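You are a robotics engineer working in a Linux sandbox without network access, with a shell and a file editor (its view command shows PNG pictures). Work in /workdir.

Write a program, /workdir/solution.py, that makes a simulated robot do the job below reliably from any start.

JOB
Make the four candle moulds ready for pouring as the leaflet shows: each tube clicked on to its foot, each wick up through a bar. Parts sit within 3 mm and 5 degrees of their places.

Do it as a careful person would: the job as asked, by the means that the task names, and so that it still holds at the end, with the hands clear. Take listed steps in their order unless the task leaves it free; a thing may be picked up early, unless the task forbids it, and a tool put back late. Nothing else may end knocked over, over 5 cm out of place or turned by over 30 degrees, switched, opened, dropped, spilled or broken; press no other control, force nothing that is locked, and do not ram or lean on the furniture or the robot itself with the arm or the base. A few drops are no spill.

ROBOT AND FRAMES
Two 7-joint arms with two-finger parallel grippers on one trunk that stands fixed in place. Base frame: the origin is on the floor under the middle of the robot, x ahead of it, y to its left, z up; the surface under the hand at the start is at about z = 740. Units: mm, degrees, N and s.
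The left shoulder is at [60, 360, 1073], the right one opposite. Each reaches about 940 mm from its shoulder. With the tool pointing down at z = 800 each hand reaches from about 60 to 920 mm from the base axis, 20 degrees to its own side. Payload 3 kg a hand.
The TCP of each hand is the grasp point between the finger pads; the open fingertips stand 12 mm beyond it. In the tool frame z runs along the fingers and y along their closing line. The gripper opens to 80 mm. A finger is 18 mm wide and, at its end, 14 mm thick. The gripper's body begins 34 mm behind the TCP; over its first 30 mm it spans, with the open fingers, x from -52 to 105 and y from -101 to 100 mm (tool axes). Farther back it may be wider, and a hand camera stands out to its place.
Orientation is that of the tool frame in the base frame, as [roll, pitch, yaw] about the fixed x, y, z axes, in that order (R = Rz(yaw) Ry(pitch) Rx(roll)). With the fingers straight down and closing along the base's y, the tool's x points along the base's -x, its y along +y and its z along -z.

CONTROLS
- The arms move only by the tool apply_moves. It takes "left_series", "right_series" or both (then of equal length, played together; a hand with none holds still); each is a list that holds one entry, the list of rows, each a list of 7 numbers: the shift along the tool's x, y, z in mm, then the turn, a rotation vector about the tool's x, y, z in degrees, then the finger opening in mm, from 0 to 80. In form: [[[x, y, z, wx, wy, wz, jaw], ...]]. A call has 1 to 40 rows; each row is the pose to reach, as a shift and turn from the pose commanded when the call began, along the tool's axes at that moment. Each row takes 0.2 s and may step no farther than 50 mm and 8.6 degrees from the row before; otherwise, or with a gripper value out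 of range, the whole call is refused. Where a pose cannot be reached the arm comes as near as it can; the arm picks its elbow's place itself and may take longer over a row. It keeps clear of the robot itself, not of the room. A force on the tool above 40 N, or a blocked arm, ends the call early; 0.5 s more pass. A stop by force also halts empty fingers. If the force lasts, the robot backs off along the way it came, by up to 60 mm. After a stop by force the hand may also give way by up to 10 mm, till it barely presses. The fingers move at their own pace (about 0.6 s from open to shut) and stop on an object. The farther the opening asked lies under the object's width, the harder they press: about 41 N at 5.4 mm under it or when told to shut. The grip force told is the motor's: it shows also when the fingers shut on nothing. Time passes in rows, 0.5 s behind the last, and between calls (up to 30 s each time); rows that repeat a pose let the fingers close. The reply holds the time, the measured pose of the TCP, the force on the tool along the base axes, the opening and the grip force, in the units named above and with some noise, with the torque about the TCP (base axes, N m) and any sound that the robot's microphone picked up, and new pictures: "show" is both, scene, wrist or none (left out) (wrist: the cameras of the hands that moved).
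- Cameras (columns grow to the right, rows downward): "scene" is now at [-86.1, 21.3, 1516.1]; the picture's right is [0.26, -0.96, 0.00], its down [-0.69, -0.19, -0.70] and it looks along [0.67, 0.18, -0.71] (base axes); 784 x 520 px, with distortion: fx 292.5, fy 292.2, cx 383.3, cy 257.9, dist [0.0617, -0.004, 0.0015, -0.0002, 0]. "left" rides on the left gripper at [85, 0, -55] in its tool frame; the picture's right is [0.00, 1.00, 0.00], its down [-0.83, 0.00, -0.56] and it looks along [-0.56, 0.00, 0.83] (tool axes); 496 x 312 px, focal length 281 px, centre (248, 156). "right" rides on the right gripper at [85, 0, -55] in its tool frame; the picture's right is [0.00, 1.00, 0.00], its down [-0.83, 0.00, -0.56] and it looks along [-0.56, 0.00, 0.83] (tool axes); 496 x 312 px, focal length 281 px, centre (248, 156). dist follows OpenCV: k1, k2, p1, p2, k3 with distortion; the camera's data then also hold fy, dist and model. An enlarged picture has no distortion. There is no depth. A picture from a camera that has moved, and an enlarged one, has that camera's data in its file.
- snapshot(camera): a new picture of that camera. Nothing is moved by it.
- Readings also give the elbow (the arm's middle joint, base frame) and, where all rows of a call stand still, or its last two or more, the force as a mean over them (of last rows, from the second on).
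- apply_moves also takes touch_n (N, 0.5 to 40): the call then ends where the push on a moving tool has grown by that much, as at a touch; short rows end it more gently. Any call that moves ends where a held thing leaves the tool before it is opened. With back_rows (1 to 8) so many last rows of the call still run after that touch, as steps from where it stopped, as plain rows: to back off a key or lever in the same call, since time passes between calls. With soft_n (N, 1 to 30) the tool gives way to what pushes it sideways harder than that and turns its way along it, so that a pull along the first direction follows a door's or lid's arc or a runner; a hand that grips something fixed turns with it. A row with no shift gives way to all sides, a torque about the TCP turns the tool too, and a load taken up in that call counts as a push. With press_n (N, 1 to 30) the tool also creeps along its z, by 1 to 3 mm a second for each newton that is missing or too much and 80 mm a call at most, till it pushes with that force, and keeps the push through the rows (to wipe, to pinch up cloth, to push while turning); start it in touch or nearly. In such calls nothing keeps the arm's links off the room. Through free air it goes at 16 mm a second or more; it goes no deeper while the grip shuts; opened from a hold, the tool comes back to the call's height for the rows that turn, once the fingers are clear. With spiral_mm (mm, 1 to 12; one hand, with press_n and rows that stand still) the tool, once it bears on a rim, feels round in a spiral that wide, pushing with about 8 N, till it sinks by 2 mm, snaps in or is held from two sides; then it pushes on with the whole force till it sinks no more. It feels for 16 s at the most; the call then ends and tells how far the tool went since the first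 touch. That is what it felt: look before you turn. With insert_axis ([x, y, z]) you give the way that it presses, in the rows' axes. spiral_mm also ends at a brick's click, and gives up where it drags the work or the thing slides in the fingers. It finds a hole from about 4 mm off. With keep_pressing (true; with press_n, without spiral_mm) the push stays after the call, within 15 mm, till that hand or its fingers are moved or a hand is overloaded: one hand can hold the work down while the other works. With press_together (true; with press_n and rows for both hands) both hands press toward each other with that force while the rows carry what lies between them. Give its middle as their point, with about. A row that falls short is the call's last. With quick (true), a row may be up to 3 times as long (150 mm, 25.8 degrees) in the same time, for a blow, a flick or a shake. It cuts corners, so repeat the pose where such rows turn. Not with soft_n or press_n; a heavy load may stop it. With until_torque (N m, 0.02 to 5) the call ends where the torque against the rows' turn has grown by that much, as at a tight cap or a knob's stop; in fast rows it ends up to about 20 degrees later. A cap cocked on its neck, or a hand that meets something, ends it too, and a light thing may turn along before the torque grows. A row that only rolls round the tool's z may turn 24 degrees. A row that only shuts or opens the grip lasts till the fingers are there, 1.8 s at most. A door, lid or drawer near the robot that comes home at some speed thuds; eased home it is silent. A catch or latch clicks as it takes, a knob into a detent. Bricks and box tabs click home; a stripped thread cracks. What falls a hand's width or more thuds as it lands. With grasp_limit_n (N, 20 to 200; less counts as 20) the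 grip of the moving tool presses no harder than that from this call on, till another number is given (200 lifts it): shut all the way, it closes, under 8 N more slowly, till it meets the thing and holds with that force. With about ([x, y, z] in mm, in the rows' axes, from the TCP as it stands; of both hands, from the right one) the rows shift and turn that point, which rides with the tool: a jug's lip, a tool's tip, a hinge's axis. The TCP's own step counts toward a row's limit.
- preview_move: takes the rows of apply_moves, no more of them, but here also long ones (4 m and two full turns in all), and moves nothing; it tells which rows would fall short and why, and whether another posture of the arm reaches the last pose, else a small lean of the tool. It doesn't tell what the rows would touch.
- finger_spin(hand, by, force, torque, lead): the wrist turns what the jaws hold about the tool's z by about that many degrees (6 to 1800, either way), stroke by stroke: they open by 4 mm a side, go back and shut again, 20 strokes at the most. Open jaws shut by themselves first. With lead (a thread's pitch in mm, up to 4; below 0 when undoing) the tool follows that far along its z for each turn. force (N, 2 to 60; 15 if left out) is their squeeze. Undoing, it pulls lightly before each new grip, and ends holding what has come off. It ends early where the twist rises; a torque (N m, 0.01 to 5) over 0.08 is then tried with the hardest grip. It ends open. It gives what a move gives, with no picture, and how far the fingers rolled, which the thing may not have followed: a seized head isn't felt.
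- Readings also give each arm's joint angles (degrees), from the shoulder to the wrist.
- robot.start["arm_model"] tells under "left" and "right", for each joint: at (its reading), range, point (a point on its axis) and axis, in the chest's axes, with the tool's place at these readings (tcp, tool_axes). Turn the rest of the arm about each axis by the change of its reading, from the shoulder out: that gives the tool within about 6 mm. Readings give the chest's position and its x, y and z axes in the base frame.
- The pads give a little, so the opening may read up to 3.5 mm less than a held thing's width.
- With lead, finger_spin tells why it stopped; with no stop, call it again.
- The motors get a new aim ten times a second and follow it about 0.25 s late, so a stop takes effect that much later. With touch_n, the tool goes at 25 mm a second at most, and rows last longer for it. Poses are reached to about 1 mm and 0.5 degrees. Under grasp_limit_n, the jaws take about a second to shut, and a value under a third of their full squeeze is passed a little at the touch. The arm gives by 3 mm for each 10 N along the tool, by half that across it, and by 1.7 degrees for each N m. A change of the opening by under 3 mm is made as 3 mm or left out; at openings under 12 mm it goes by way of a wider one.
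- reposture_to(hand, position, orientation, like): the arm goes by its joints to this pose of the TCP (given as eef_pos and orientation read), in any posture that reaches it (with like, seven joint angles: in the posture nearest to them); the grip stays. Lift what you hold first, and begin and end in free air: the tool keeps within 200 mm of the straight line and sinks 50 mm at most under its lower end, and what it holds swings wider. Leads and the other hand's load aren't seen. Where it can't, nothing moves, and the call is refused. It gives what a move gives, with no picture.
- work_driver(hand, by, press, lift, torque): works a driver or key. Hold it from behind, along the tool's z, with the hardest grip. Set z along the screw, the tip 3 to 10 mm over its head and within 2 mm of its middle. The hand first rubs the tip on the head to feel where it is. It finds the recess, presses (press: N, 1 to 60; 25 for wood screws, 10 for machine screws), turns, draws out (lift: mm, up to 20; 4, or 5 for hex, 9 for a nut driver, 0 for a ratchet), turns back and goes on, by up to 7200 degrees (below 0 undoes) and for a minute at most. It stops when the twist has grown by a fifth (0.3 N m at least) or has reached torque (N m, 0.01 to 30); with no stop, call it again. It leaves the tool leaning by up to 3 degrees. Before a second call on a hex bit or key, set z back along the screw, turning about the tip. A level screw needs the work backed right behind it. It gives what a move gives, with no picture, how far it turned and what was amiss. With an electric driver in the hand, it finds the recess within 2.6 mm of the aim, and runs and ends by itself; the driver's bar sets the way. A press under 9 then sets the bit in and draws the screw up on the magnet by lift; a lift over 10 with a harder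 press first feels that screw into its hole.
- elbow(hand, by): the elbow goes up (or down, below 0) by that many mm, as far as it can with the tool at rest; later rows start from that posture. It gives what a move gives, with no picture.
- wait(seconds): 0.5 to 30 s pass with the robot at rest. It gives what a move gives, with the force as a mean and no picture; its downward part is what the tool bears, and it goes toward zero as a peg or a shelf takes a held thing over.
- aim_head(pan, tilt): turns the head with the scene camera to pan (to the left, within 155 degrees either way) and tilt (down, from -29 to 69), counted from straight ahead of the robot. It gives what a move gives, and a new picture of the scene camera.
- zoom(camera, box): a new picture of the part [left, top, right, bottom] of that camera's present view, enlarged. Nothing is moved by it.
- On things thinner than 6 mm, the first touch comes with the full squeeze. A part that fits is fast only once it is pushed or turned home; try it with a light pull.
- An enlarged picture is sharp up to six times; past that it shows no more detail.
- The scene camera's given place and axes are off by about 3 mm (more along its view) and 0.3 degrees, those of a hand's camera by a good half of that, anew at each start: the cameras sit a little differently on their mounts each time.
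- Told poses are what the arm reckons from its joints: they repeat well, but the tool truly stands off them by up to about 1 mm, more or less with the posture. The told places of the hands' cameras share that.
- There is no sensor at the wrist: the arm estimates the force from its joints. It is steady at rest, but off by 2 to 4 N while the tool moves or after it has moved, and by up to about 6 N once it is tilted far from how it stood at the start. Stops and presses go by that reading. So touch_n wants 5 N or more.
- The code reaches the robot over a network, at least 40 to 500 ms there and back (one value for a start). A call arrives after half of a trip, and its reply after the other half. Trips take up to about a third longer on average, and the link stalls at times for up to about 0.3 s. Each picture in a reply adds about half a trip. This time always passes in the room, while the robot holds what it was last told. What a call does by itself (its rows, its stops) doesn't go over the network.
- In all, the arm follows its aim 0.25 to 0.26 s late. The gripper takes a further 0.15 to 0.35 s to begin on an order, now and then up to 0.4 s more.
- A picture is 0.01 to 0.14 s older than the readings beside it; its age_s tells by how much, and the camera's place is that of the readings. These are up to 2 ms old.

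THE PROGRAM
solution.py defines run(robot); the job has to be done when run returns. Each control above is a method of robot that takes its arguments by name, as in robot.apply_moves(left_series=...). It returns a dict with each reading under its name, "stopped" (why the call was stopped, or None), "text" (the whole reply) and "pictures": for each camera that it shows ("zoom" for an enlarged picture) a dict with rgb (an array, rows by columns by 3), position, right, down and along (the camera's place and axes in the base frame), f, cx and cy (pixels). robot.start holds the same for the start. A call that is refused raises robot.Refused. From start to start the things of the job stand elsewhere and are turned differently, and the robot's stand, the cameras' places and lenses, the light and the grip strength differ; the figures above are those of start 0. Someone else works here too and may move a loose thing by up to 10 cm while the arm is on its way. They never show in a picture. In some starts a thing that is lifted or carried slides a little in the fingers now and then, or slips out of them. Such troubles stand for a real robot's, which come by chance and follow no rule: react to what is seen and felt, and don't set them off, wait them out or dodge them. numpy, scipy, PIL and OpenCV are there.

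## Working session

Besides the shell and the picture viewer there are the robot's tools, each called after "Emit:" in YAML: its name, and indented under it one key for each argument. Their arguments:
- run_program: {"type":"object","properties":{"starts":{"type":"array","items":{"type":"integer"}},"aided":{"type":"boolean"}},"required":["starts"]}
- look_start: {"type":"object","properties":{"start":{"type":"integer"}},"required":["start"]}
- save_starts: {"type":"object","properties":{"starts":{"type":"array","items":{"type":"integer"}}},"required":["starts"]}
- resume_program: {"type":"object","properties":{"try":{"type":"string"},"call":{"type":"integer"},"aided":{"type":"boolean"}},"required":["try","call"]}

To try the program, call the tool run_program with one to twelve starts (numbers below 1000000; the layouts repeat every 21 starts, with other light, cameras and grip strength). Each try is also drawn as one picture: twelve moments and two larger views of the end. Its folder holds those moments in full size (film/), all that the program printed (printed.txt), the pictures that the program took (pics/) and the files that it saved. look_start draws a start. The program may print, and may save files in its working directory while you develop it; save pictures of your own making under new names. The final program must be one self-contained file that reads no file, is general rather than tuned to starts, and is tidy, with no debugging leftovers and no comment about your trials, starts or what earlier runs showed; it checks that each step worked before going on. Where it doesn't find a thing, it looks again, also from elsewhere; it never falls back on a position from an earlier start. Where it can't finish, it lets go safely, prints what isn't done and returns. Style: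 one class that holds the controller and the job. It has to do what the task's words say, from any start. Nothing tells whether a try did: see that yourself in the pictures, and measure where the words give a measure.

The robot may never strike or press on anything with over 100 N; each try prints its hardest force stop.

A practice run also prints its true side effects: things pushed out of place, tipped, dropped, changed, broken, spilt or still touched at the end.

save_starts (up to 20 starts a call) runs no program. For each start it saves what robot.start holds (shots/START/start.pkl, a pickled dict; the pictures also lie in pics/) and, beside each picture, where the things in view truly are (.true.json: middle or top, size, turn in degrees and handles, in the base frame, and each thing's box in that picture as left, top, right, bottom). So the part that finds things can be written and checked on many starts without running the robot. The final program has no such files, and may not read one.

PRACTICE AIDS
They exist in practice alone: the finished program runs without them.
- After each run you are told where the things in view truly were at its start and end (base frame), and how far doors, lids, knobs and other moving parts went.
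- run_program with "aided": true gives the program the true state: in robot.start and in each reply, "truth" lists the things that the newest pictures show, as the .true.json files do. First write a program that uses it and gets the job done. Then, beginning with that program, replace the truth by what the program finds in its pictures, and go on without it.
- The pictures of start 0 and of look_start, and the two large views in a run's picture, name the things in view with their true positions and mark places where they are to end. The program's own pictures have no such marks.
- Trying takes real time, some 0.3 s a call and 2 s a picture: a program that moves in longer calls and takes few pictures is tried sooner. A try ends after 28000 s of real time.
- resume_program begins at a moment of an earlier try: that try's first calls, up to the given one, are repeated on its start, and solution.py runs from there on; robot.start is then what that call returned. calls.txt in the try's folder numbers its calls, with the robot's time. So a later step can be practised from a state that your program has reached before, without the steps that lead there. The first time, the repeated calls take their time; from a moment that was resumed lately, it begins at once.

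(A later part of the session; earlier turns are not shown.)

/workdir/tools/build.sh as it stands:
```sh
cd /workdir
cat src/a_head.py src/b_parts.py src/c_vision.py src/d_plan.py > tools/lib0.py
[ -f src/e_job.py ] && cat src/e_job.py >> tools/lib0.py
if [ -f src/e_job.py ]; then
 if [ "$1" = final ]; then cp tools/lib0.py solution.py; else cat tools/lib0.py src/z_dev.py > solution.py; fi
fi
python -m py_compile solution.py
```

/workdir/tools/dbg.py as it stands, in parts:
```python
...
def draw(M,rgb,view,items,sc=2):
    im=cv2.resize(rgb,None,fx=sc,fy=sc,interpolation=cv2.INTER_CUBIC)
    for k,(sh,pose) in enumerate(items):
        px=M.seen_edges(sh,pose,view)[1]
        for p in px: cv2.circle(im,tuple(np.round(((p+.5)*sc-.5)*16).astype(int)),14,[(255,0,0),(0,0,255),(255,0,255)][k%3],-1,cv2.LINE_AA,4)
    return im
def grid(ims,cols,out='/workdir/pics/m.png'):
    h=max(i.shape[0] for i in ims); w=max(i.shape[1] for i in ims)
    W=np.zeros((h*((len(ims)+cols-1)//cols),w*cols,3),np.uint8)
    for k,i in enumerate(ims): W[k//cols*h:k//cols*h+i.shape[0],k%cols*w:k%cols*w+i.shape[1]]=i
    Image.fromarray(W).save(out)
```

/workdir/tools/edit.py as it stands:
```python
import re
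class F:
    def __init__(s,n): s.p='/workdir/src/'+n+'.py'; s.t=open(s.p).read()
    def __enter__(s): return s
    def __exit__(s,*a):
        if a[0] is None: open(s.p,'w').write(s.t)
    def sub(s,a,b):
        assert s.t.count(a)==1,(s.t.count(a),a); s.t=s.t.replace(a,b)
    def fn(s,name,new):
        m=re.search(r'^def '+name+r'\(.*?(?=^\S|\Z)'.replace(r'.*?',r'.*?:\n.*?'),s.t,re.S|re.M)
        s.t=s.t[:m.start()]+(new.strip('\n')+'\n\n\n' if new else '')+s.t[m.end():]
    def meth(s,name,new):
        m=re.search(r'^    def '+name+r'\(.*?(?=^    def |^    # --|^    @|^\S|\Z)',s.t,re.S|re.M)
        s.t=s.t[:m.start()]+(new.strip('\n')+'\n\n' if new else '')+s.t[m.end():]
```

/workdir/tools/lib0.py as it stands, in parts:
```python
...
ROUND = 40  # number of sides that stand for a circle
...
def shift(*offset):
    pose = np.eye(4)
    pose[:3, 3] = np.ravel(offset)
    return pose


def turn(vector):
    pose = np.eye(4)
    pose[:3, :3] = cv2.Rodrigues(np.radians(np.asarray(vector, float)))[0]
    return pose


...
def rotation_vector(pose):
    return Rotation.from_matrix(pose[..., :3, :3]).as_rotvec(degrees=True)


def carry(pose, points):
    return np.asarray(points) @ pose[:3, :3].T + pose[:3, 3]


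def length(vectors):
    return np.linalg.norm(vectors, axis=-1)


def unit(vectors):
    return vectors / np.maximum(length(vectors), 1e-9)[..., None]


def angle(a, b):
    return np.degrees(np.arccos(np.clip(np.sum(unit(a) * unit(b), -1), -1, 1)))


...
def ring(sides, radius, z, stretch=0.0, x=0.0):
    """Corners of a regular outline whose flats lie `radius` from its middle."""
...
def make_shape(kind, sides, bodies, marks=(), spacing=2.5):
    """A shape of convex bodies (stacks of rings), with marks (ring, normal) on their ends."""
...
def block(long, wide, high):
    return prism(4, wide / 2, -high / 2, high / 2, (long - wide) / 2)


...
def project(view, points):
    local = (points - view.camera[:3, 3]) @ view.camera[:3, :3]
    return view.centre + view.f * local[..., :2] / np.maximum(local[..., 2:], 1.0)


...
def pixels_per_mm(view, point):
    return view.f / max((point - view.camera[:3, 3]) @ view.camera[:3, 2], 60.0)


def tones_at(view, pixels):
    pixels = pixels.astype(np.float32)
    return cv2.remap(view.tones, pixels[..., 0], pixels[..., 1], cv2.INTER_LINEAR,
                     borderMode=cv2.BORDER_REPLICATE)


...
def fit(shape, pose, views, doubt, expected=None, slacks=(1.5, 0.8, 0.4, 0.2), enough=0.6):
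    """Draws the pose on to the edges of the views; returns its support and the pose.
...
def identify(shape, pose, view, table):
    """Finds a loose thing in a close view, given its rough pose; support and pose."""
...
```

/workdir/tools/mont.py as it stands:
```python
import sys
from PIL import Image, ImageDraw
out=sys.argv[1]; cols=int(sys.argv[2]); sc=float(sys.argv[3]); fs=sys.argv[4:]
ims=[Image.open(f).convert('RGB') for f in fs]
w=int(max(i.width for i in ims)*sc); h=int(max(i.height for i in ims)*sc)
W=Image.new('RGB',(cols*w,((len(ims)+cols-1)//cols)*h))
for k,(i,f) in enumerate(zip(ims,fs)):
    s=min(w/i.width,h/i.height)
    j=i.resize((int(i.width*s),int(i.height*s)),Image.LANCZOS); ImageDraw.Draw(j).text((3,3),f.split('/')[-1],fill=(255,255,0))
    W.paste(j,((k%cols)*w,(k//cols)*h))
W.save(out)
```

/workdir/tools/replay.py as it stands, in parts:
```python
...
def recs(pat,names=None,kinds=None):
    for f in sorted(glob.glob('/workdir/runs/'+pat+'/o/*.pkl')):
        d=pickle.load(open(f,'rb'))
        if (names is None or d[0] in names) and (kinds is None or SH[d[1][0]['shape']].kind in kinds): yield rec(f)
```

Emit:
run_program:
  starts: [9,18]
  aided: true

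```text
start 9: the program ran to its end; ended at 2631 s after 1797 calls; force stops 0; side effects: none; picture: runs/014_start9/film.png
truly, at the start (base frame, mm): mould base middle [715.0, 130.0, 752.0], turned -90.0 degrees; slim mould foot middle [688.0, 446.0, 761.0], turned -162.0 degrees; tabbed wick middle [617.0, 517.0, 806.0], turned -78.0 degrees; wick bar middle [584.0, 72.0, 745.0], turned 127.0 degrees; square mould foot middle [610.0, 312.0, 761.0], turned -33.0 degrees; tabbed wick middle [629.0, 462.0, 806.0], turned -78.0 degrees; wick bar middle [494.0, 8.0, 745.0], turned 100.0 degrees; hexagon mould foot middle [775.0, 348.0, 761.0], turned 3.0 degrees; tabbed wick middle [640.0, 407.0, 806.0], turned -78.0 degrees; wick bar middle [678.0, -261.0, 753.0], turned 108.0 degrees; wide mould foot middle [504.0, 550.0, 753.0], turned -7.0 degrees; tabbed wick middle [652.0, 352.0, 806.0], turned -78.0 degrees; wick bar middle [461.0, -219.0, 745.0], turned 124.0 degrees; slim mould tube middle [839.0, -222.0, 796.0], turned 120.0 degrees; square mould tube middle [804.0, -125.0, 789.0], turned -78.0 degrees; hexagon mould tube middle [715.0, -144.0, 784.0], turned -78.0 degrees
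truly, at the end (base frame, mm): mould base middle [715.0, 130.0, 752.0], turned -90.0 degrees; slim mould foot middle [721.0, 253.0, 769.0], turned 156.0 degrees; tabbed wick middle [720.0, 254.0, 833.0], turned -112.0 degrees; wick bar middle [584.0, 72.0, 745.0], turned 127.0 degrees; square mould foot middle [720.0, 174.0, 769.0], turned 180.0 degrees; tabbed wick middle [719.0, 174.0, 833.0], turned -111.0 degrees; wick bar middle [720.0, 5.0, 841.0], turned 90.0 degrees; hexagon mould foot middle [720.0, 92.0, 769.0], turned -30.0 degrees; tabbed wick middle [720.0, 92.0, 833.0], turned -102.0 degrees; wick bar middle [720.0, 91.0, 851.0], turned 91.0 degrees; wide mould foot middle [720.0, 7.0, 769.0], turned -64.0 degrees; tabbed wick middle [720.0, 6.0, 833.0], turned -104.0 degrees; wick bar middle [461.0, -219.0, 745.0], turned 124.0 degrees; slim mould tube middle [721.0, 253.0, 822.0], turned 176.0 degrees; square mould tube middle [720.0, 174.0, 815.0], turned 90.0 degrees; hexagon mould tube middle [720.0, 92.0, 810.0], turned 90.0 degrees

start 18: the program ran to its end; ended at 850 s after 550 calls; force stops 0; side effects: none; picture: runs/014_start18/film.png
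truly, at the start (base frame, mm): mould base middle [664.0, 162.0, 752.0], turned 169.0 degrees; slim mould foot middle [715.0, 547.0, 761.0], turned -78.0 degrees; tabbed wick middle [617.0, 566.0, 806.0], turned -78.0 degrees; wick bar middle [617.0, -158.0, 753.0], turned 174.0 degrees; square mould foot middle [665.0, 614.0, 761.0], turned 74.0 degrees; tabbed wick middle [629.0, 512.0, 806.0], turned -78.0 degrees; wick bar middle [871.0, -206.0, 753.0], turned -118.0 degrees; hexagon mould foot middle [802.0, 506.0, 761.0], turned 20.0 degrees; tabbed wick middle [640.0, 457.0, 806.0], turned -78.0 degrees; wick bar middle [512.0, -198.0, 745.0], turned 115.0 degrees; wide mould foot middle [817.0, 646.0, 761.0], turned 7.0 degrees; tabbed wick middle [652.0, 402.0, 806.0], turned -78.0 degrees; wick bar middle [557.0, -17.0, 749.0], turned 70.0 degrees; slim mould tube middle [863.0, -362.0, 788.0], turned 86.0 degrees; square mould tube middle [782.0, -49.0, 789.0], turned -119.0 degrees; hexagon mould tube middle [718.0, -100.0, 784.0], turned -79.0 degrees
truly, at the end (base frame, mm): mould base middle [664.0, 162.0, 752.0], turned 169.0 degrees; slim mould foot middle [784.0, 133.0, 769.0], turned -92.0 degrees; tabbed wick middle [784.0, 134.0, 833.0], turned -114.0 degrees; wick bar middle [626.0, 164.0, 851.0], turned -12.0 degrees; square mould foot middle [705.0, 148.0, 769.0], turned -11.0 degrees; tabbed wick middle [703.0, 149.0, 833.0], turned -98.0 degrees; wick bar middle [702.0, 149.0, 861.0], turned 169.0 degrees; hexagon mould foot middle [625.0, 164.0, 769.0], turned -11.0 degrees; tabbed wick middle [626.0, 165.0, 833.0], turned -107.0 degrees; wick bar middle [783.0, 134.0, 875.0], turned 169.0 degrees; wide mould foot middle [542.0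, 181.0, 769.0], turned 113.0 degrees; tabbed wick middle [542.0, 181.0, 833.0], turned -116.0 degrees; wick bar middle [543.0, 181.0, 841.0], turned 169.0 degrees; slim mould tube middle [784.0, 133.0, 822.0], turned -88.0 degrees; square mould tube middle [705.0, 148.0, 815.0], turned -101.0 degrees; hexagon mould tube middle [625.0, 164.0, 810.0], turned -11.0 degrees
```

```bash
cd /workdir && tools/lg 18 | grep -E "^==|!!!|END|Not done|All four|Trace" | cut -c1-150; tools/lg 9 | grep -E "^==|!!!|END|Not done|All four|Trace" | cut -c1-150 | tail -32;  tools/lg 9 | grep -E "stock" | head -3
```

```text
== foot of the wide mould t20 call 21 cpu10
== foot of the hexagon mould t74 call 49 cpu14
== foot of the square mould t110 call 76 cpu17
== foot of the slim mould t154 call 105 cpu19
== wick of the wide mould t200 call 134 cpu24
== wick of the hexagon mould t233 call 158 cpu27
== wick of the square mould t265 call 184 cpu29
== wick of the slim mould t298 call 209 cpu31
== tube of the wide mould t331 call 235 cpu33
== tube of the hexagon mould t383 call 264 cpu39
== tube of the square mould t429 call 294 cpu41
!!! c294 tube of the square mould: its seat is not where it was
== tube of the square mould t487 call 329 cpu43
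== tube of the slim mould t531 call 357 cpu45
!!! c357 tube of the slim mould: its seat is not where it was
== tube of the slim mould t582 call 390 cpu48
== bar of the wide mould t626 call 417 cpu52
== bar of the hexagon mould t700 call 460 cpu62
== bar of the square mould t758 call 493 cpu64
== bar of the slim mould t803 call 520 cpu68
All four moulds are ready.
END t850 calls 550 cpu 70
== tube of the square mould t546 call 370 cpu57
== tube of the slim mould t606 call 413 cpu61
== bar of the wide mould t683 call 461 cpu69
!!! c461 bar of the wide mould: the pictures of it do not agree
== bar of the wide mould t831 call 566 cpu88
== bar of the hexagon mould t901 call 608 cpu92
== bar of the square mould t939 call 635 cpu94
!!! c635 bar of the square mould: the right arm has no clear way
== bar of the square mould t958 call 644 cpu95
!!! c644 bar of the square mould: the pictures of it do not agree
== bar of the square mould t1111 call 749 cpu116
!!! c749 bar of the square mould: the pictures of it do not agree
== bar of the square mould t1265 call 854 cpu137
!!! c854 bar of the square mould: the pictures of it do not agree
== bar of the square mould t1395 call 943 cpu155
!!! c943 bar of the square mould: the pictures of it do not agree
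== bar of the square mould t1549 call 1048 cpu176
!!! c1048 bar of the square mould: the pictures of it do not agree
== bar of the slim mould t1703 call 1153 cpu196
!!! c1153 bar of the slim mould: the pictures of it do not agree
== bar of the slim mould t1856 call 1258 cpu215
!!! c1258 bar of the slim mould: the pictures of it do not agree
== bar of the slim mould t2010 call 1363 cpu236
!!! c1363 bar of the slim mould: the pictures of it do not agree
== bar of the slim mould t2164 call 1468 cpu256
!!! c1468 bar of the slim mould: the pictures of it do not agree
== bar of the slim mould t2318 call 1573 cpu276
!!! c1573 bar of the slim mould: the pictures of it do not agree
== bar of the slim mould t2471 call 1678 cpu295
!!! c1678 bar of the slim mould: the pictures of it do not agree
Not done: bar of the square mould bar of the slim mould
END t2631 calls 1785 cpu 313
 stock c15 #001 base[722 128 753]t0; leaflet[945 103 873]t59
 stock c21 #003 leaflet[939 105 872]t59; board[719 -191 741]t0; board[719 454 740]t0; tube[735 -232 778]t0; tube[718 -144 782]t1; tube[805 -126 788]t1; tube[842 -223 795]t1; foot[506 551 751]t1; foot[777 348 759]t1; foot[612 313 759]t0; foot[689 446 761]t5; wick[633 464 804]t2; wick[656 353 804]t1; wick[621 519 804]t1; wick[644 409 804]t2; bar[679 -262 752]t0; bar[584 72 745]t3; bar[494 9 745]t2; bar[462 -219 744]t2
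 stock c21 #004 
```

View /workdir/runs/014_start18/film.png

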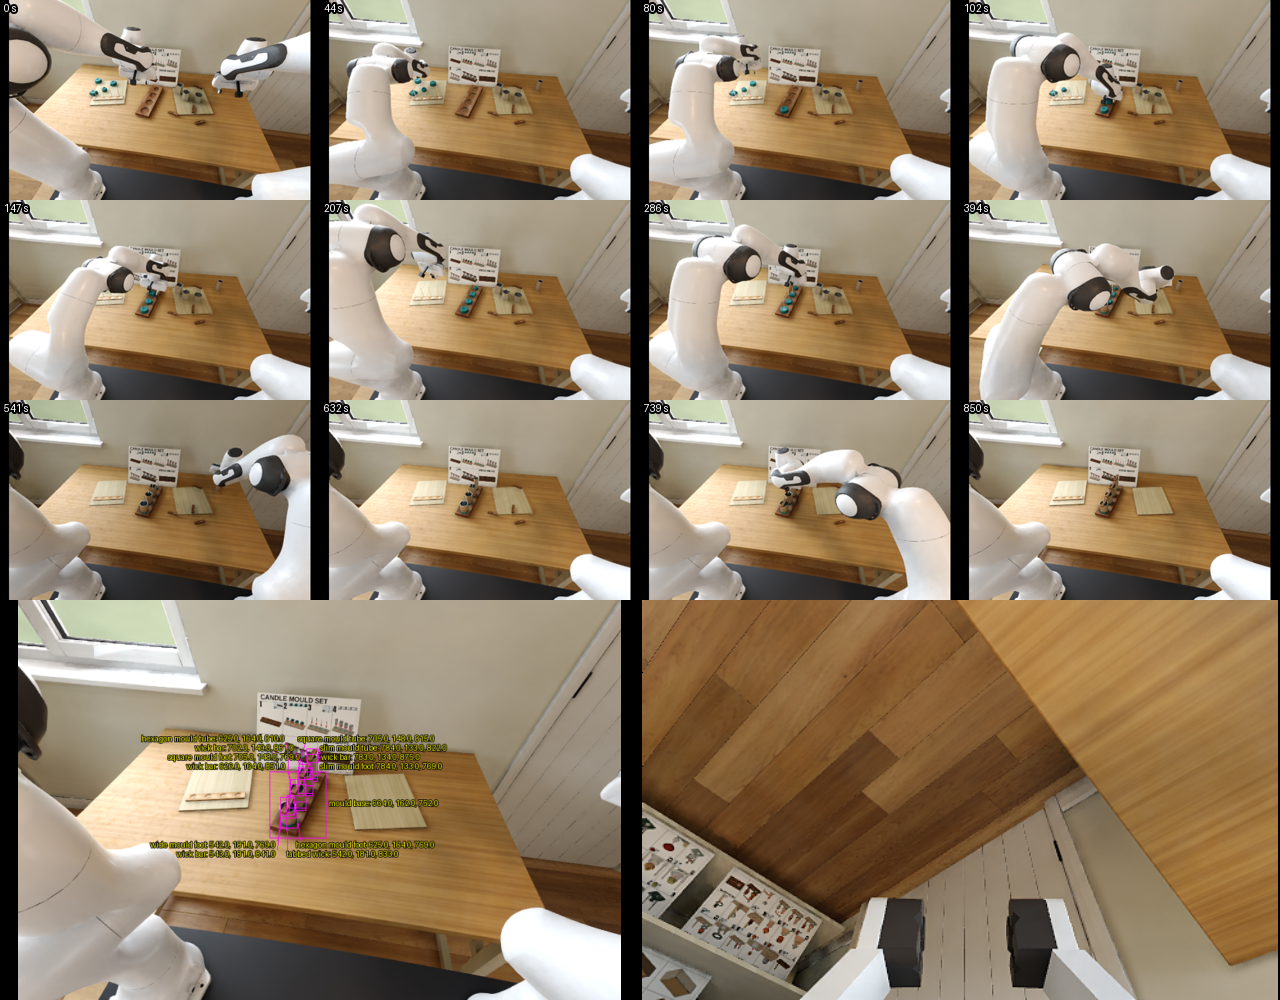

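```bash
cd /workdir && cat > tools/sec <<'E'
#!/bin/bash
# sec START 'pattern' [nth]: one section of the log
/workdir/tools/lg $1 | awk -v p="$2" -v n="${3:-1}" '/^==/{on=($0~p && ++k==n)} on' | sed 's/tilt/t/g; s/ yaw/ y/g' | cut -c1-${W:-170}
E
chmod +x tools/sec; tools/sec 18 'wick of the sq' | tail -9; tools/sec 18 'tube of the hex' | tail -9;  tools/sec 18 'tube of the sq' | tail -11 | head -6; tools/sec 18 'bar of the sq' | tail -11; tools/sec 9 'bar of the wide' | head -10
```

```text
 c191 l 9 T12} at [629.6 511.6 839.5] d[0.4 0.2 -0.1] r[0 0.1 0] F [2.0 -0.1 -0.4] gap 14.6 
 c192 l 2 at [629.7 511.6 839.5] d[0.1 0 0] r[-0.1 0 0] F [2.0 -0.1 -0.1] gap 2.4 
 in_hand wick 0.76 [705 148.3 858.8] t0.6 y-41.7 d[-0.4 0.1 -1.3] r[0.1 0.9 0] E[1 0.3 -0.2] y-99 t0 #049
 track base 0.71 [663.2 162.7 751.6] t0.0 y168.6 d[0.3 0.7 0] r[0 0 0] E[-0.8 0.7 -0.4] y169 t0 #050
 in_hand wick 0.78 [703.2 148.9 841] t1.4 y-41.7 d[1.2 -0.3 0.7] r[0 -1.5 0] E[-0.8 -0.1 -1] y-99 t1 #051
 track base 0.69 [663.5 162.5 751.6] t0.0 y168.6 d[0.3 -0.2 0] r[0 0 0] E[-0.5 0.5 -0.4] y169 t0 #052
 c206 l 13 T7} at [707.1 148.7 866.5] d[0.8 -0.1 6.4] r[-0.1 0.1 0.2] F [1.0 0.9 0.5] gap 2.4 part z832.1 TOUCH 
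 c207 l 2 at [707.1 148.7 866.5] d[0 0 0] r[0 0 0] F [0.8 1.0 -0.3] gap 15.5 
 fit wick 0.62 [706.3 148.8 833.8] t2.3 y-41.5 d[1.6 -0.3 1.2] r[0.5 2.2 0] E[1.3 -0.2 0.8] y-98 t0 #053
 c275 l 2 at [716.5 -99.5 814.8] d[0.4 0.4 0.1] r[0.1 -0.3 0] F [2.4 0.1 1.0] gap 55.4 
 in_hand tube 0.83 [625.3 163.8 943.7] t0.1 y49.1 d[-0.5 -0.1 0.4] r[0.1 0.1 0] E[0.3 0.8 -0.3] y-11 t0 #072
 track base 0.73 [663.6 162 751.6] t0.0 y168.7 d[-0.8 0.6 0] r[0 0 0.1] E[-0.4 0 -0.4] y169 t0 #073
 in_hand tube 0.86 [624.8 164.8 824.5] t0.4 y48.2 d[0.4 0.1 0] r[-0.1 0 0] E[-0.2 0.8 0.5] y-12 t0 #074
 track base 0.78 [663.8 162 751.6] t0.0 y168.8 d[0.2 0 0] r[0 0 0.1] E[-0.2 0 -0.4] y169 t0 #075
 c290 l 16 T7} at [624.7 162.2 842.3] d[0.4 -0.3 9.3] r[-0.2 0 -0.1] F [1.2 0.4 1.4] gap 55.4 part z811.5 TOUCH 
 c291 l 16 T26} at [624.6 161.9 841.2] d[-0.1 -0.3 19.1] r[0.1 0.1 0] F [0.8 0.7 1.7] gap 55.4 part z810.4 TOUCH ['heard: snap']
 c292 l 2 at [624.9 161.9 840.1] d[0.3 0 -1.1] r[0 0.1 0.1] F [1.1 0.7 0.8] gap 62.4 
 fit tube 0.92 [624.8 164.5 809.9] t0.2 y48.9 d[0.2 -0.1 0.8] r[0.2 0 0.1] E[-0.2 0.5 -0.1] y-11 t0 #076
 settle tube 0.67 [780.5 -49 789] t0.0 y-28.1 d[-1 0.6 0.4] r[0 0 0] E[-1.5 0 0] y-119 t0 #078
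 c306 r 10 T12} at [779.7 -50.3 831.3] d[-0.1 0 -0.3] r[0 -0.1 0] F [1.1 -0.7 2.7] gap 54.6 
 c307 r 2 at [779.7 -50.4 831.1] d[0 -0.1 -0.2] r[0 0 0] F [1.0 -0.9 2.6] gap 41.8 
 in_hand tube 0.75 [706.1 149.3 948.2] t1.3 y-11.2 d[-0.7 -0.4 1.4] r[0 1 -0.1] E[-0.9 0.3 -0.8] y-102 t0 #079
 track base 0.00 [663.8 162 751.6] t0.0 y168.8 d[0 0 0] r[0 0 0] E[-0.2 0 -0.4] y169 t0 #080
!!! c294 tube of the square mould: its seat is not where it was
 c501 r 10 T12} at [870 -205.8 763.4] d[0 -0.6 -0.6] r[-0.1 0.2 -0.2] F [0.4 -1.3 1.5] gap 30.1 
 c502 r 2 at [870 -205.8 763.5] d[0 0 0.1] r[0 0 0] F [0.3 -1.2 1.5] gap 17.3 
 in_hand bar 0.82 [700.4 115.9 914.5] t0.4 y-10.9 d[-0.8 -0.2 -1.3] r[-0.1 0.4 -0.2] E[0.4 -0.1 -0.5] y169 t1 #131
 track base 0.56 [663.9 160.6 751.6] t0.0 y169.1 d[-0.6 -0.2 0] r[0 0 -0.1] E[-0.1 -1.4 -0.4] y169 t0 #132
 fit wick 0.44 [706.5 148.7 833.5] t0.0 y-40.9 d[1.3 1.1 1] r[0 0 0] E[1.5 -0.3 0.5] y-98 t0 #133
 in_hand bar 0.77 [706.1 148.5 897.7] t0.1 y-10.9 d[0.4 0.1 -0.1] r[0.1 0.2 0] E[1.1 -0.5 -0.3] y169 t1 #134
 track base 0.52 [663.8 159.8 751.5] t0.0 y169.1 d[-0.1 -0.8 0] r[0 0 0] E[-0.2 -2.2 -0.5] y169 t0 #135
 fit wick 0.45 [703.7 148.3 833.7] t0.0 y-40.9 d[-1.4 1.5 1.1] r[0 0 0] E[-1.3 -0.7 0.7] y-98 t0 #136
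 c517 r 31 T7} at [701.7 149.4 872.1] d[-0.2 0.7 7.6] r[0.2 0.1 0.1] F [-0.3 -1.0 2.0] gap 17.3 part z860.7 TOUCH 
 c518 r 2 at [700.7 149 872.2] d[-1 -0.4 0.1] r[0 0 0] F [0.1 -0.9 1.1] gap 24.3 
 fit bar 0.69 [704.6 147.9 858.7] t1.6 y-11.0 d[0.9 -0.4 -1.3] r[-1.1 -1.1 -0.1] E[2.6 -1.1 -2.3] y169 t0 #137
== bar of the wide mould t683 call 461 cpu69
 plan left cost2.7 direct w18 pick [568 94 754 -3 2 -30] place [720 35 848 0 0 -64] 0.8s
 identify bar 0.00 [583.8 71.8 745] t2.8 y-53.2 d[0 0 0] r[0 0 0] E[-0.2 -0.2 0] y127 t0 #108
 stock c471 #109 bar[585 72 742]t1
 plan left cost1.3 direct w18 pick [568 94 755 -9 5 -34] place [720 35 849 -10 3 -72] 1.1s
 identify bar 0.00 [584.9 72 744.8] t0.7 y-53.2 d[0 0 0] r[0 0 0] E[0.9 0 -0.2] y127 t0 #110
 stock c481 #111 bar[585 72 742]t1
 plan left cost1.3 direct w18 pick [568 94 755 -9 4 -33] place [720 35 849 -10 3 -72] 1.1s
 identify bar 0.00 [584.6 72.1 745.1] t1.2 y-53.1 d[0 0 0] r[0 0 0] E[0.6 0.1 0.1] y127 t0 #112
 stock c491 #113 bar[585 72 742]t1
```

```bash
cd /workdir && python tools/mont.py pics/m.png 3 0.52 runs/014_start18/o/{049,051,080,131,132,133,134,135,136,137}.jpg runs/014_start9/o/{108,110}.jpg; cat tools/dbg.py
```

```text
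import json,numpy as np,cv2
from PIL import Image
def loadpic(p):
    d=json.load(open(p.replace('.png','.json'))); d={k:(np.array(v) if isinstance(v,list) else v) for k,v in d.items()}
    d['rgb']=np.array(Image.open(p).convert('RGB')); return d
def draw(M,rgb,view,items,sc=2):
    im=cv2.resize(rgb,None,fx=sc,fy=sc,interpolation=cv2.INTER_CUBIC)
    for k,(sh,pose) in enumerate(items):
        px=M.seen_edges(sh,pose,view)[1]
        for p in px: cv2.circle(im,tuple(np.round(((p+.5)*sc-.5)*16).astype(int)),14,[(255,0,0),(0,0,255),(255,0,255)][k%3],-1,cv2.LINE_AA,4)
    return im
def grid(ims,cols,out='/workdir/pics/m.png'):
    h=max(i.shape[0] for i in ims); w=max(i.shape[1] for i in ims)
    W=np.zeros((h*((len(ims)+cols-1)//cols),w*cols,3),np.uint8)
    for k,i in enumerate(ims): W[k//cols*h:k//cols*h+i.shape[0],k%cols*w:k%cols*w+i.shape[1]]=i
    Image.fromarray(W).save(out)
```

View /workdir/pics/m.png

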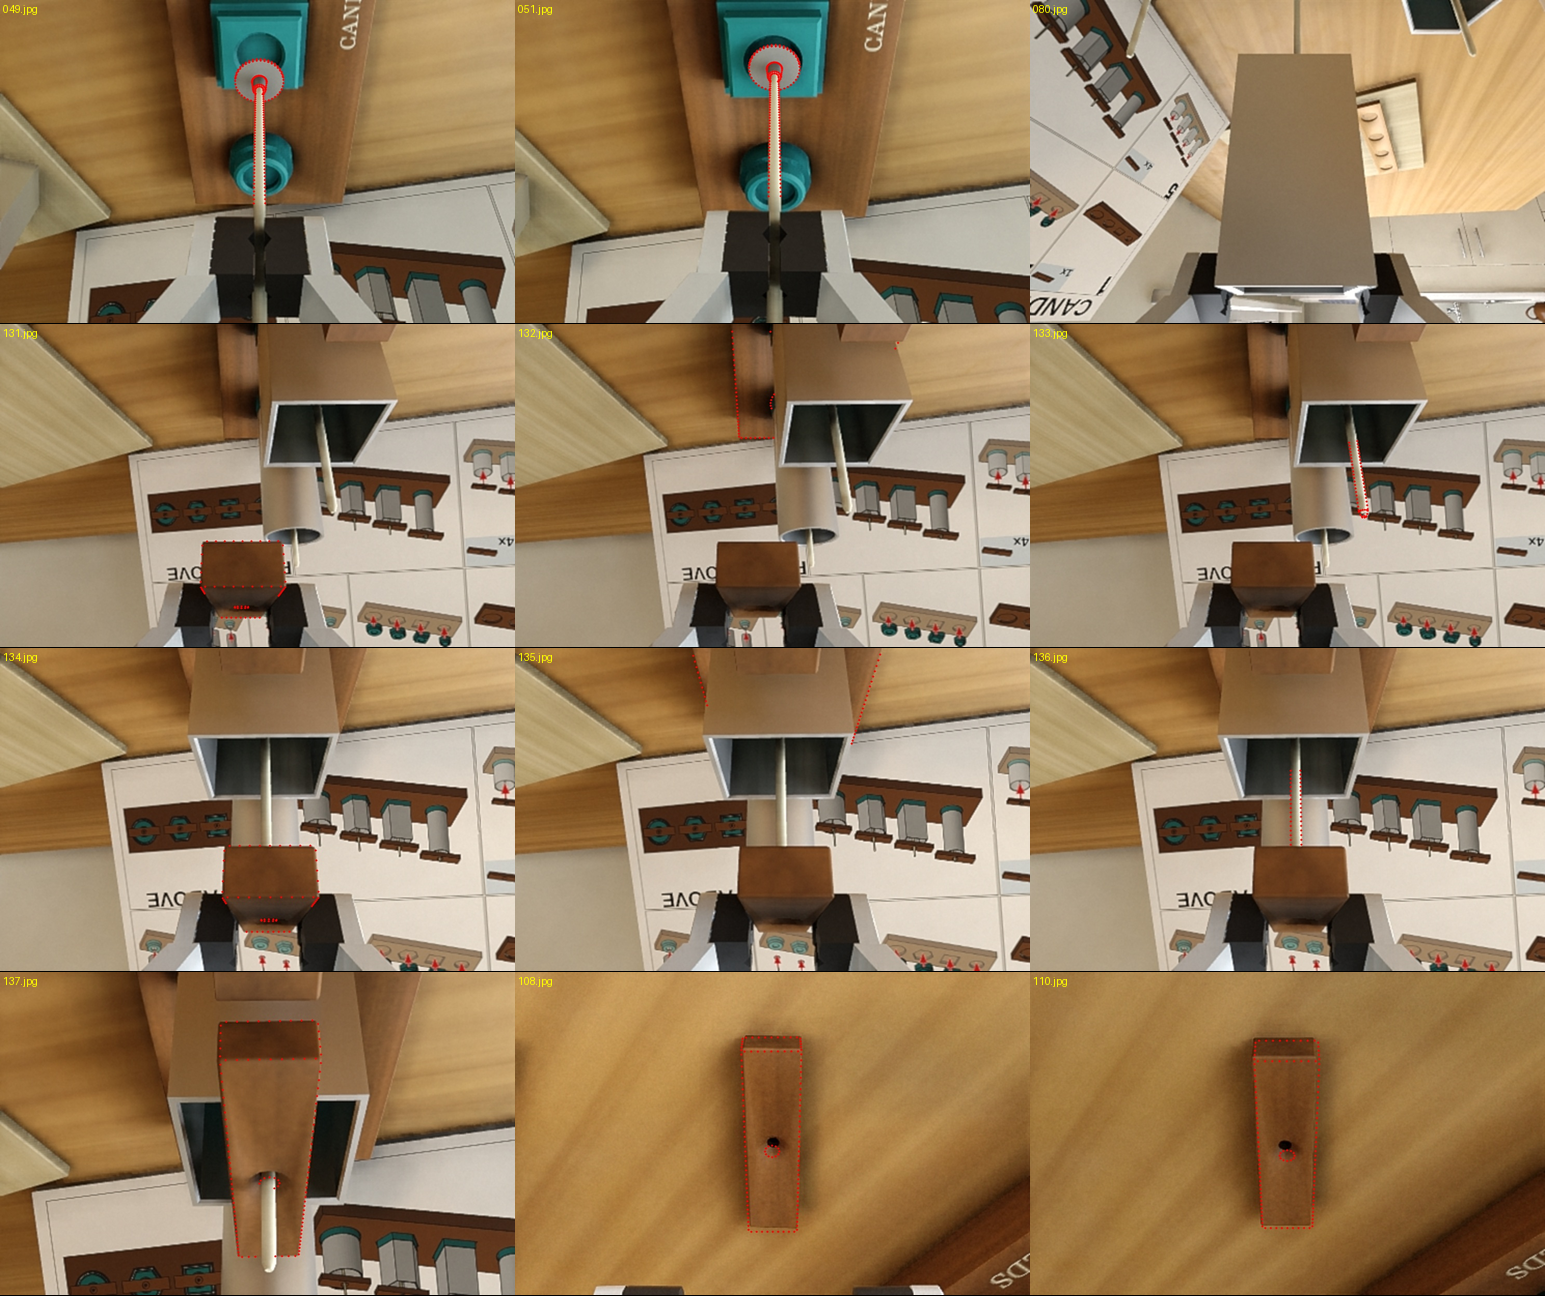

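```bash
cd /workdir && cat > /tmp/t.py <<'E'
import sys; sys.path.insert(0,'/workdir/tools')
from replay import *
LR=M.looks_right; M.looks_right=lambda *a:True
def feat(shape,pose,view):
    points = carry(pose, 0.75 * shape.cloud[::len(shape.cloud) // 80 + 1])
    l,r,_=tones_at(view, project(view, points)[None])[0].T
    la,ra,_=tones_at(view, project(view, carry(pose, ring(ROUND, 22, 0, stretch=24)))[None])[0].T
    return 'L%.2f R%.2f'%(np.quantile(l,.7)-np.quantile(la,.7),np.median(r)-np.quantile(ra,.35))
seen=[]
for r in recs('01[34]*',['identify'],['bar']):
    sh,pose,v=r.args[:3]
    key=tuple((v.camera[:3,3]/40).round())
    if key in seen: continue
    seen.append(key)
    t=time.time(); s,p=identify(sh,pose,v,740); t=time.time()-t
    T=min((x for x in r.truth if 'bar' in x['name']),key=lambda x:length(x['centre']-p[:3,3]))
    fake=[]
    for dy in (-1,1):
        v2=Record(**{**vars(v),'maps':{}}); c=int(project(v,p[:3,3])[0]); w=int(26*pixels_per_mm(v,p[:3,3])); part=v.tones[:,:c-w] if dy<0 else v.tones[:,c+w:]
        if part.shape[1]<60: continue
        v2.tones=np.ascontiguousarray(np.hstack([part,part[:,::-1]]*5)[:,:v.size[0]]); s2,p2=identify(sh,pose,v2,740); fake.append('%.2f %s'%(s2,feat(sh,p2,v2)))
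    print(r.id,'%.2f'%s,(p[:3,3]-T['centre']).round(1),'tilt %.0f/%.0f'%(angle(p[:3,2],Z),T['tilt']),feat(sh,p,v),'%.1fs'%t,fake)
E
python /tmp/t.py
```

```text
013s13#082  0.64 [ 0.2  0.2 -1.4] tilt 0/0 L-0.26 R0.13 0.2s ['0.31 L-0.03 R0.01', '0.22 L-0.03 R0.02']
013s2#084  0.51 [-7.6 -6.6 14.8] tilt 8/0 L-0.24 R0.11 0.2s ['0.12 L-0.04 R0.01', '0.06 L0.06 R-0.01']
013s2#085  0.55 [-1.5 -3.8  7.5] tilt 22/0 L-0.20 R0.11 0.2s ['0.39 L-0.03 R0.01', '0.22 L-0.00 R0.01']
014s18#103  0.61 [ 0.5  1.5 -5.8] tilt 4/7 L-0.14 R0.08 0.2s ['0.17 L-0.14 R0.02', '0.07 L-0.01 R0.01']
014s18#105  0.56 [ 1.3  2.5 -4.2] tilt 7/7 L-0.18 R0.08 0.2s ['0.20 L-0.08 R0.11', '0.10 L0.03 R-0.01']
014s18#107  0.70 [ 0.3 -1.5  0.2] tilt 8/7 L-0.38 R0.15 0.1s ['0.16 L-0.11 R0.18', '0.13 L0.09 R0.04']
014s18#109  0.72 [-0.6  0.5 -0.6] tilt 8/7 L-0.11 R0.06 0.2s ['0.25 L-0.17 R0.09', '0.18 L-0.02 R0.01']
014s18#111  0.67 [ 0.7 -1.3 -1.8] tilt 7/7 L-0.34 R0.13 0.1s ['0.15 L-0.16 R0.17', '0.14 L0.07 R0.04']
014s18#129  0.61 [ 0.2  4.8 -4.7] tilt 0/0 L-0.08 R0.10 0.2s ['0.05 L-0.10 R0.04', '0.07 L0.04 R-0.00']
014s18#138  0.62 [-0.1  0.  -1.7] tilt 0/0 L-0.34 R0.13 0.2s ['0.13 L0.02 R-0.01', '0.34 L0.16 R-0.19']
014s9#110  0.00 [ 0.9  0.  -0.2] tilt 1/0 L-0.28 R0.16 0.1s ['0.06 L-0.01 R0.01', '0.11 L-0.22 R0.06']
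014s9#112  0.00 [0.6 0.1 0.1] tilt 1/0 L-0.28 R0.16 0.1s ['0.06 L-0.03 R0.02', '0.13 L-0.26 R0.14']
014s9#140  0.75 [-0.   1.8 -1.2] tilt 0/0 L-0.40 R0.25 0.1s ['0.08 L-0.04 R-0.00', '0.17 L-0.02 R0.01']
014s9#149  0.00 [ 0.6 -0.2  0.3] tilt 2/0 L-0.30 R0.13 0.1s ['0.06 L-0.03 R0.02', '0.16 L-0.12 R0.04']
014s9#164  0.00 [ 1.   0.3 -0.3] tilt 1/0 L-0.35 R0.15 0.1s ['0.05 L-0.02 R0.01', '0.16 L-0.20 R0.12']
```

```bash
cd /workdir && cat > /tmp/t.py <<'E'
import sys; sys.path.insert(0,'/workdir/tools')
from replay import *
ims=[]
for r in list(recs('014*',['settle'],['bar']))[-6:]:
    sh,v=r.shape,r.views[-1]; p=r.res[1]
    T=min((x for x in r.truth if 'bar' in x['name']),key=lambda x:length(x['centre']-p[:3,3]))
    P=shift(T['centre'])@turn(Z*T['yaw']); print(r.id,T['size'],T['tilt'],r.res[0],p[:3,3]-T['centre'])
    s,P=fit(sh,P,[v],(1,1,.001,.001,.001,1))
    im=draw(M,v.rgb,v,[(sh,P)],3); c=int(project(v,P[:3,3])[0]*3); ims.append(im[:,c-190:c+190])
grid(ims[:4],4)
E
python /tmp/t.py
```

```text
014s18#130  [74.0, 18.0, 10.0] 0 0.48510351400536467 [-0.32  2.15 -2.3 ]
014s18#139  [74.0, 18.0, 10.0] 0 0.5675749884081399 [-0.1   0.03 -1.1 ]
014s9#132  [74.0, 18.0, 10.0] 0 0.5095220463756084 [ 0.32  2.56 -1.51]
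014s9#141  [74.0, 18.0, 10.0] 0 0.5988811746758352 [ 0.31  1.41 -0.38]
014s9#197  [74.0, 18.0, 10.0] 0 0.3314107637161109 [-3.09  6.79 12.64]
014s9#207  [74.0, 18.0, 10.0] 0 0.34117246017481484 [-4.14  8.27 13.6 ]
```

View /workdir/pics/m.png

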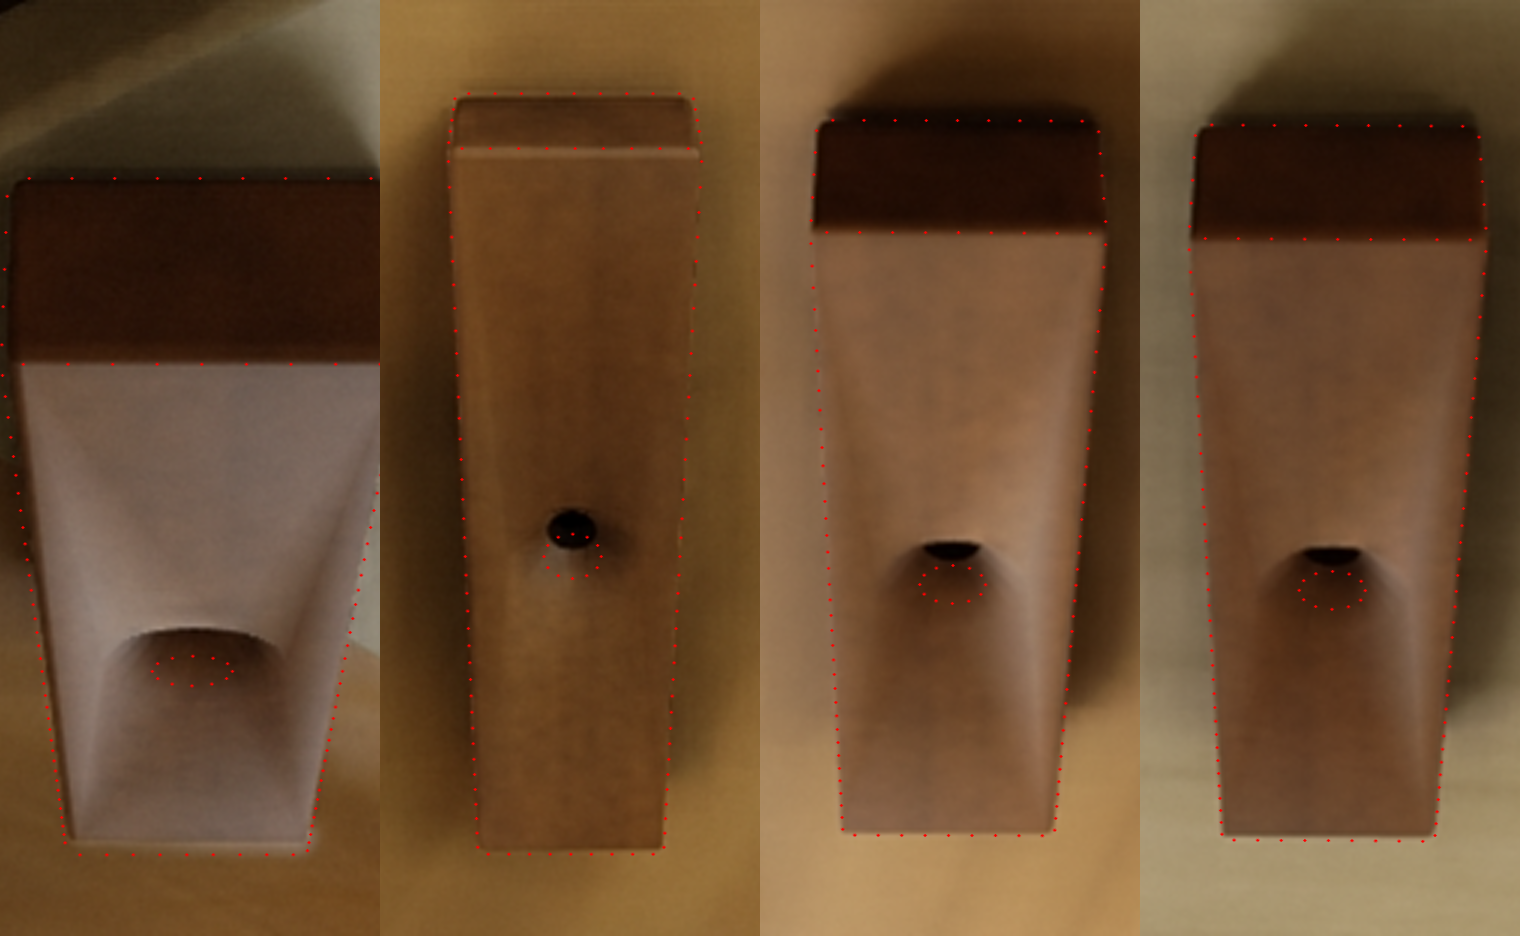

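```bash
cd /workdir && cat > /tmp/t.py <<'E'
import sys; sys.path.insert(0,'/workdir/tools')
from replay import *
D=[];seen=[]
for r in recs('01[34]*',['identify','settle','in_hand','fit'],['bar']):
    v=r.views[-1]; key=tuple((v.camera[:3,3]/25).round())
    if key in seen: continue
    seen.append(key); p=r.args[2]@r.res[1] if r.name=='in_hand' else r.res[1]
    T=min((x for x in r.truth if 'bar' in x['name']),key=lambda x:length(x['centre']-p[:3,3]))
    if T['tilt']<2: D.append((r.name,v,shift(T['centre'])@turn(Z*T['yaw'])))
print(len(D),[d[0][:3] for d in D])
for dims in ((74,18,10),(73.4,17.4,9.4),(73.4,17.6,9.4),(73.2,17.2,9.2),(73.0,17.4,9.4),(73.6,17.4,9.4),(73.4,17.4,9.8),(73.4,17.2,9.6),(73.0,17.2,9.6),(73.4,17.0,9.4)):
    sh=make_shape('bar',4,[block(*dims)],spacing=2); E=[];S=[]
    for n,v,P in D:
        s,p=fit(sh,P,[v],(4,4,4,6,6,6),slacks=(.8,.4,.2,.2)); e=(p-P)[:3,3]; E.append((e@unit(P[:3,3]-v.camera[:3,3]),rotation_vector(p@inv(P))@v.camera[:3,0],length(e[:2]))); S.append(s)
    E=np.array(E); h=np.array([d[0]=='in_hand' for d in D]); print(dims,'%.3f min %.2f'%(np.mean(S),min(S)),'loose',E[~h].mean(0),E[~h].std(0),'hand',E[h].mean(0),E[h].std(0))
E
python /tmp/t.py
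```

```text
23 ['ide', 'ide', 'ide', 'in_', 'ide', 'set', 'ide', 'set', 'in_', 'in_', 'ide', 'set', 'in_', 'fit', 'ide', 'in_', 'ide', 'set', 'in_', 'ide', 'ide', 'ide', 'ide']
(74, 18, 10) 0.817 min 0.71 loose [ 3.48 -0.55  1.71] [1.67 1.83 1.39] hand [1.7  0.62 1.25] [1.12 1.73 0.71]
(73.4, 17.4, 9.4) 0.822 min 0.69 loose [-0.91  0.44  1.21] [1.57 0.97 0.65] hand [-1.91  0.9   1.91] [1.05 1.77 0.95]
(73.4, 17.6, 9.4) 0.812 min 0.67 loose [0.31 0.01 0.97] [1.67 1.23 0.68] hand [-1.24  0.97  1.5 ] [1.23 1.76 0.85]
(73.2, 17.2, 9.2) 0.822 min 0.68 loose [-2.41  0.88  1.84] [1.62 0.88 0.84] hand [-3.08  0.96  2.82] [1.18 1.71 1.34]
(73.0, 17.4, 9.4) 0.823 min 0.71 loose [-1.19  0.34  1.38] [1.69 1.15 0.63] hand [-2.08  0.95  2.09] [1.1  1.76 0.99]
(73.6, 17.4, 9.4) 0.828 min 0.70 loose [-0.88  0.53  1.21] [1.48 0.94 0.64] hand [-1.81  0.96  1.82] [1.06 1.77 0.95]
(73.4, 17.4, 9.8) 0.826 min 0.74 loose [-0.53  0.53  1.08] [1.55 1.02 0.6 ] hand [-0.86  0.6   1.02] [0.91 1.71 0.58]
(73.4, 17.2, 9.6) 0.832 min 0.72 loose [-1.87  1.05  1.59] [1.64 1.13 0.81] hand [-1.98  0.72  1.77] [0.86 1.74 0.88]
(73.0, 17.2, 9.6) 0.829 min 0.73 loose [-2.21  0.8   1.8 ] [1.57 1.   0.79] hand [-2.11  0.73  1.92] [0.82 1.73 0.85]
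(73.4, 17.0, 9.4) 0.822 min 0.69 loose [-3.37  1.45  2.33] [1.77 1.35 1.11] hand [-3.02  0.88  2.58] [0.78 1.71 1.12]
```

```bash
cd /workdir && cat > tools/acc.py <<'E'
import sys; sys.path.insert(0,'/workdir/tools')
from replay import *
from collections import defaultdict
R=defaultdict(list); seen=set()
for r in recs(sys.argv[1],['identify','settle','in_hand']):
    v=r.views[-1]; key=(r.name,r.sid,*(v.camera[:3,3]/20).round())
    if key in seen or r.sid==4: continue
    seen.add(key); a=r.args+[740]*(r.name=='identify' and len(r.args)==3)
    s,p=getattr(M,r.name)(*a,**r.k); p=a[2]@p if r.name=='in_hand' else p
    c=[x for x in r.truth if x['name'].split()[-1]==r.shape.kind]
    if not c: continue
    T=min(c,key=lambda x:length(x['centre']-p[:3,3])); e=p[:3,3]-T['centre']; dt=abs(min(angle(p[:3,2],Z),angle(p[:3,2],-Z))-min(T['tilt'],180-T['tilt']))
    if length(e)>3.5 or dt>4 or s<.5: print(' ',r.id,r.name,r.shape.kind,'%.2f'%s,e.round(1),'%.0f'%dt)
    else: R[r.name,r.shape.kind].append((s,length(e[:2]),e[2],dt))
for k in sorted(R):
    A=np.array(R[k]); print(k,len(A),'s %.2f xy %.2f z %.2f+-%.2f tilt %.2f'%(A[:,0].mean(),np.sqrt((A[:,1]**2).mean()),A[:,2].mean(),A[:,2].std(),A[:,3].mean()))
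E
python tools/acc.py '01[234]*' | grep -v "^  " ; cat > /tmp/e.py <<'E'
import sys; sys.path.insert(0,'/workdir/tools')
from edit import F
with F('b_parts') as f:
    f.sub('''    holes = [(ring(12, 2.4, s * 5), s * Z) for s in (1, -1)]
    shape = make_shape("bar", 4, [block(74, 18, 10)], holes, spacing=2)''','''    shape = make_shape("bar", 4, [block(73.5, 17.5, 9.9)], spacing=2)  # less its rounded edges''')
with F('c_vision') as f:
    f.sub('''                matrix += rates.T''','''                weight *= min(1, 40 / len(rates))  # neighbouring points err alike
                matrix += rates.T''')
    f.sub('''    doubt = (3, 0.3, 3, 0.3, 5, 0.3)
    still = fit(shape, held, [view], doubt, slacks=(0.8, 0.4, 0.2), enough=0.15)
    slid = [fit(shape, shift(0, 0, dz) @ turn(Y * a) @ held, [view], doubt,
''','''    still = fit(shape, held, [view], (0.8, 0.3, 0.8, 0.3, 1, 0.3), enough=0.15)
    slid = [fit(shape, shift(0, 0, dz) @ turn(Y * a) @ held, [view], (4, 0.5, 4, 1, 6, 1),
''')
E
python /tmp/e.py; bash tools/build.sh; echo; python tools/acc.py '01[234]*'
```

```text
('identify', 'bar') 6 s 0.68 xy 1.19 z -1.09+-0.66 tilt 0.34
('identify', 'foot') 17 s 0.83 xy 0.60 z 0.40+-0.42 tilt 0.00
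('identify', 'tube') 18 s 0.82 xy 0.85 z 0.07+-0.57 tilt 0.00
('identify', 'wick') 13 s 0.72 xy 0.59 z -0.95+-0.84 tilt 0.00
('in_hand', 'bar') 10 s 0.68 xy 1.11 z -0.74+-0.93 tilt 1.03
('in_hand', 'foot') 19 s 0.76 xy 0.67 z -0.21+-0.41 tilt 0.37
('in_hand', 'tube') 29 s 0.81 xy 0.75 z -0.15+-0.56 tilt 0.40
('in_hand', 'wick') 18 s 0.77 xy 0.54 z -0.25+-0.46 tilt 0.40
('settle', 'bar') 5 s 0.58 xy 1.49 z -1.23+-0.51 tilt 0.27
('settle', 'foot') 15 s 0.73 xy 0.58 z 0.33+-0.34 tilt 0.00
('settle', 'tube') 17 s 0.75 xy 0.84 z 0.18+-0.64 tilt 0.00
('settle', 'wick') 9 s 0.69 xy 0.58 z -0.64+-1.14 tilt 0.00

  013s13#048  identify wick 0.76 [ 0.2 -0.4 -3.5] 0
  013s18#048  identify wick 0.71 [ 1.  -0.5 -5.2] 0
  013s18#055  identify wick 0.77 [ 1.2  0.5 -5.4] 0
  013s18#068  identify tube 0.37 [-186.3 -473.2    8.8] 10
  013s18#070  identify tube 0.56 [ -90.2 -416.5  -13.2] 90
  013s18#071  settle tube 0.32 [ -90.1 -417.   -13.7] 87
  013s18#072  identify tube 0.51 [-104.8 -418.2  -17.4] 84
  013s18#073  settle tube 0.33 [ -99.3 -437.2  -19.9] 90
  013s18#074  identify tube 0.51 [-106.7 -408.2   -7.9] 84
  013s2#039  identify wick 0.75 [ 0.2  0.9 -3.4] 0
  013s2#053  identify wick 0.73 [ 1.3  0.3 -5.1] 0
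  014s18#040  identify wick 0.73 [ 0.8 -0.4 -3.6] 0
  014s18#047  identify wick 0.77 [ 0.6 -0.2 -3.9] 0
  014s18#106  settle bar 0.45 [-0.1 -0.7  0.7] 0
  014s18#107  identify bar 0.74 [ 0.5 -1.1  2.7] 6
  014s18#113  in_hand bar 0.85 [-0.4  0.6  3. ] 5
  014s18#121  settle bar 0.70 [-2.8 -0.2 -1.8] 5
  014s9#145  in_hand bar 0.88 [ 0.6 -2.7  3.9] 2
  014s9#197  settle bar 0.42 [-3.1  6.1 10.6] 8
  014s9#207  settle bar 0.34 [-5.7 10.2 18.8] 9
('identify', 'bar') 19 s 0.78 xy 1.02 z -0.36+-1.08 tilt 0.22
('identify', 'foot') 17 s 0.83 xy 0.60 z 0.40+-0.41 tilt 0.00
('identify', 'tube') 18 s 0.82 xy 0.84 z 0.06+-0.57 tilt 0.00
('identify', 'wick') 7 s 0.71 xy 0.71 z -1.27+-0.87 tilt 0.00
('in_hand', 'bar') 10 s 0.82 xy 0.90 z 0.63+-1.05 tilt 0.63
('in_hand', 'foot') 19 s 0.75 xy 0.64 z -0.18+-0.38 tilt 0.34
('in_hand', 'tube') 29 s 0.80 xy 0.74 z -0.19+-0.61 tilt 0.42
('in_hand', 'wick') 18 s 0.76 xy 0.76 z 0.36+-1.23 tilt 0.37
('settle', 'bar') 8 s 0.67 xy 1.06 z 0.38+-0.82 tilt 0.64
('settle', 'foot') 15 s 0.73 xy 0.57 z 0.33+-0.34 tilt 0.00
('settle', 'tube') 17 s 0.75 xy 0.84 z 0.18+-0.64 tilt 0.00
('settle', 'wick') 9 s 0.69 xy 0.58 z -0.65+-1.14 tilt 0.00
```

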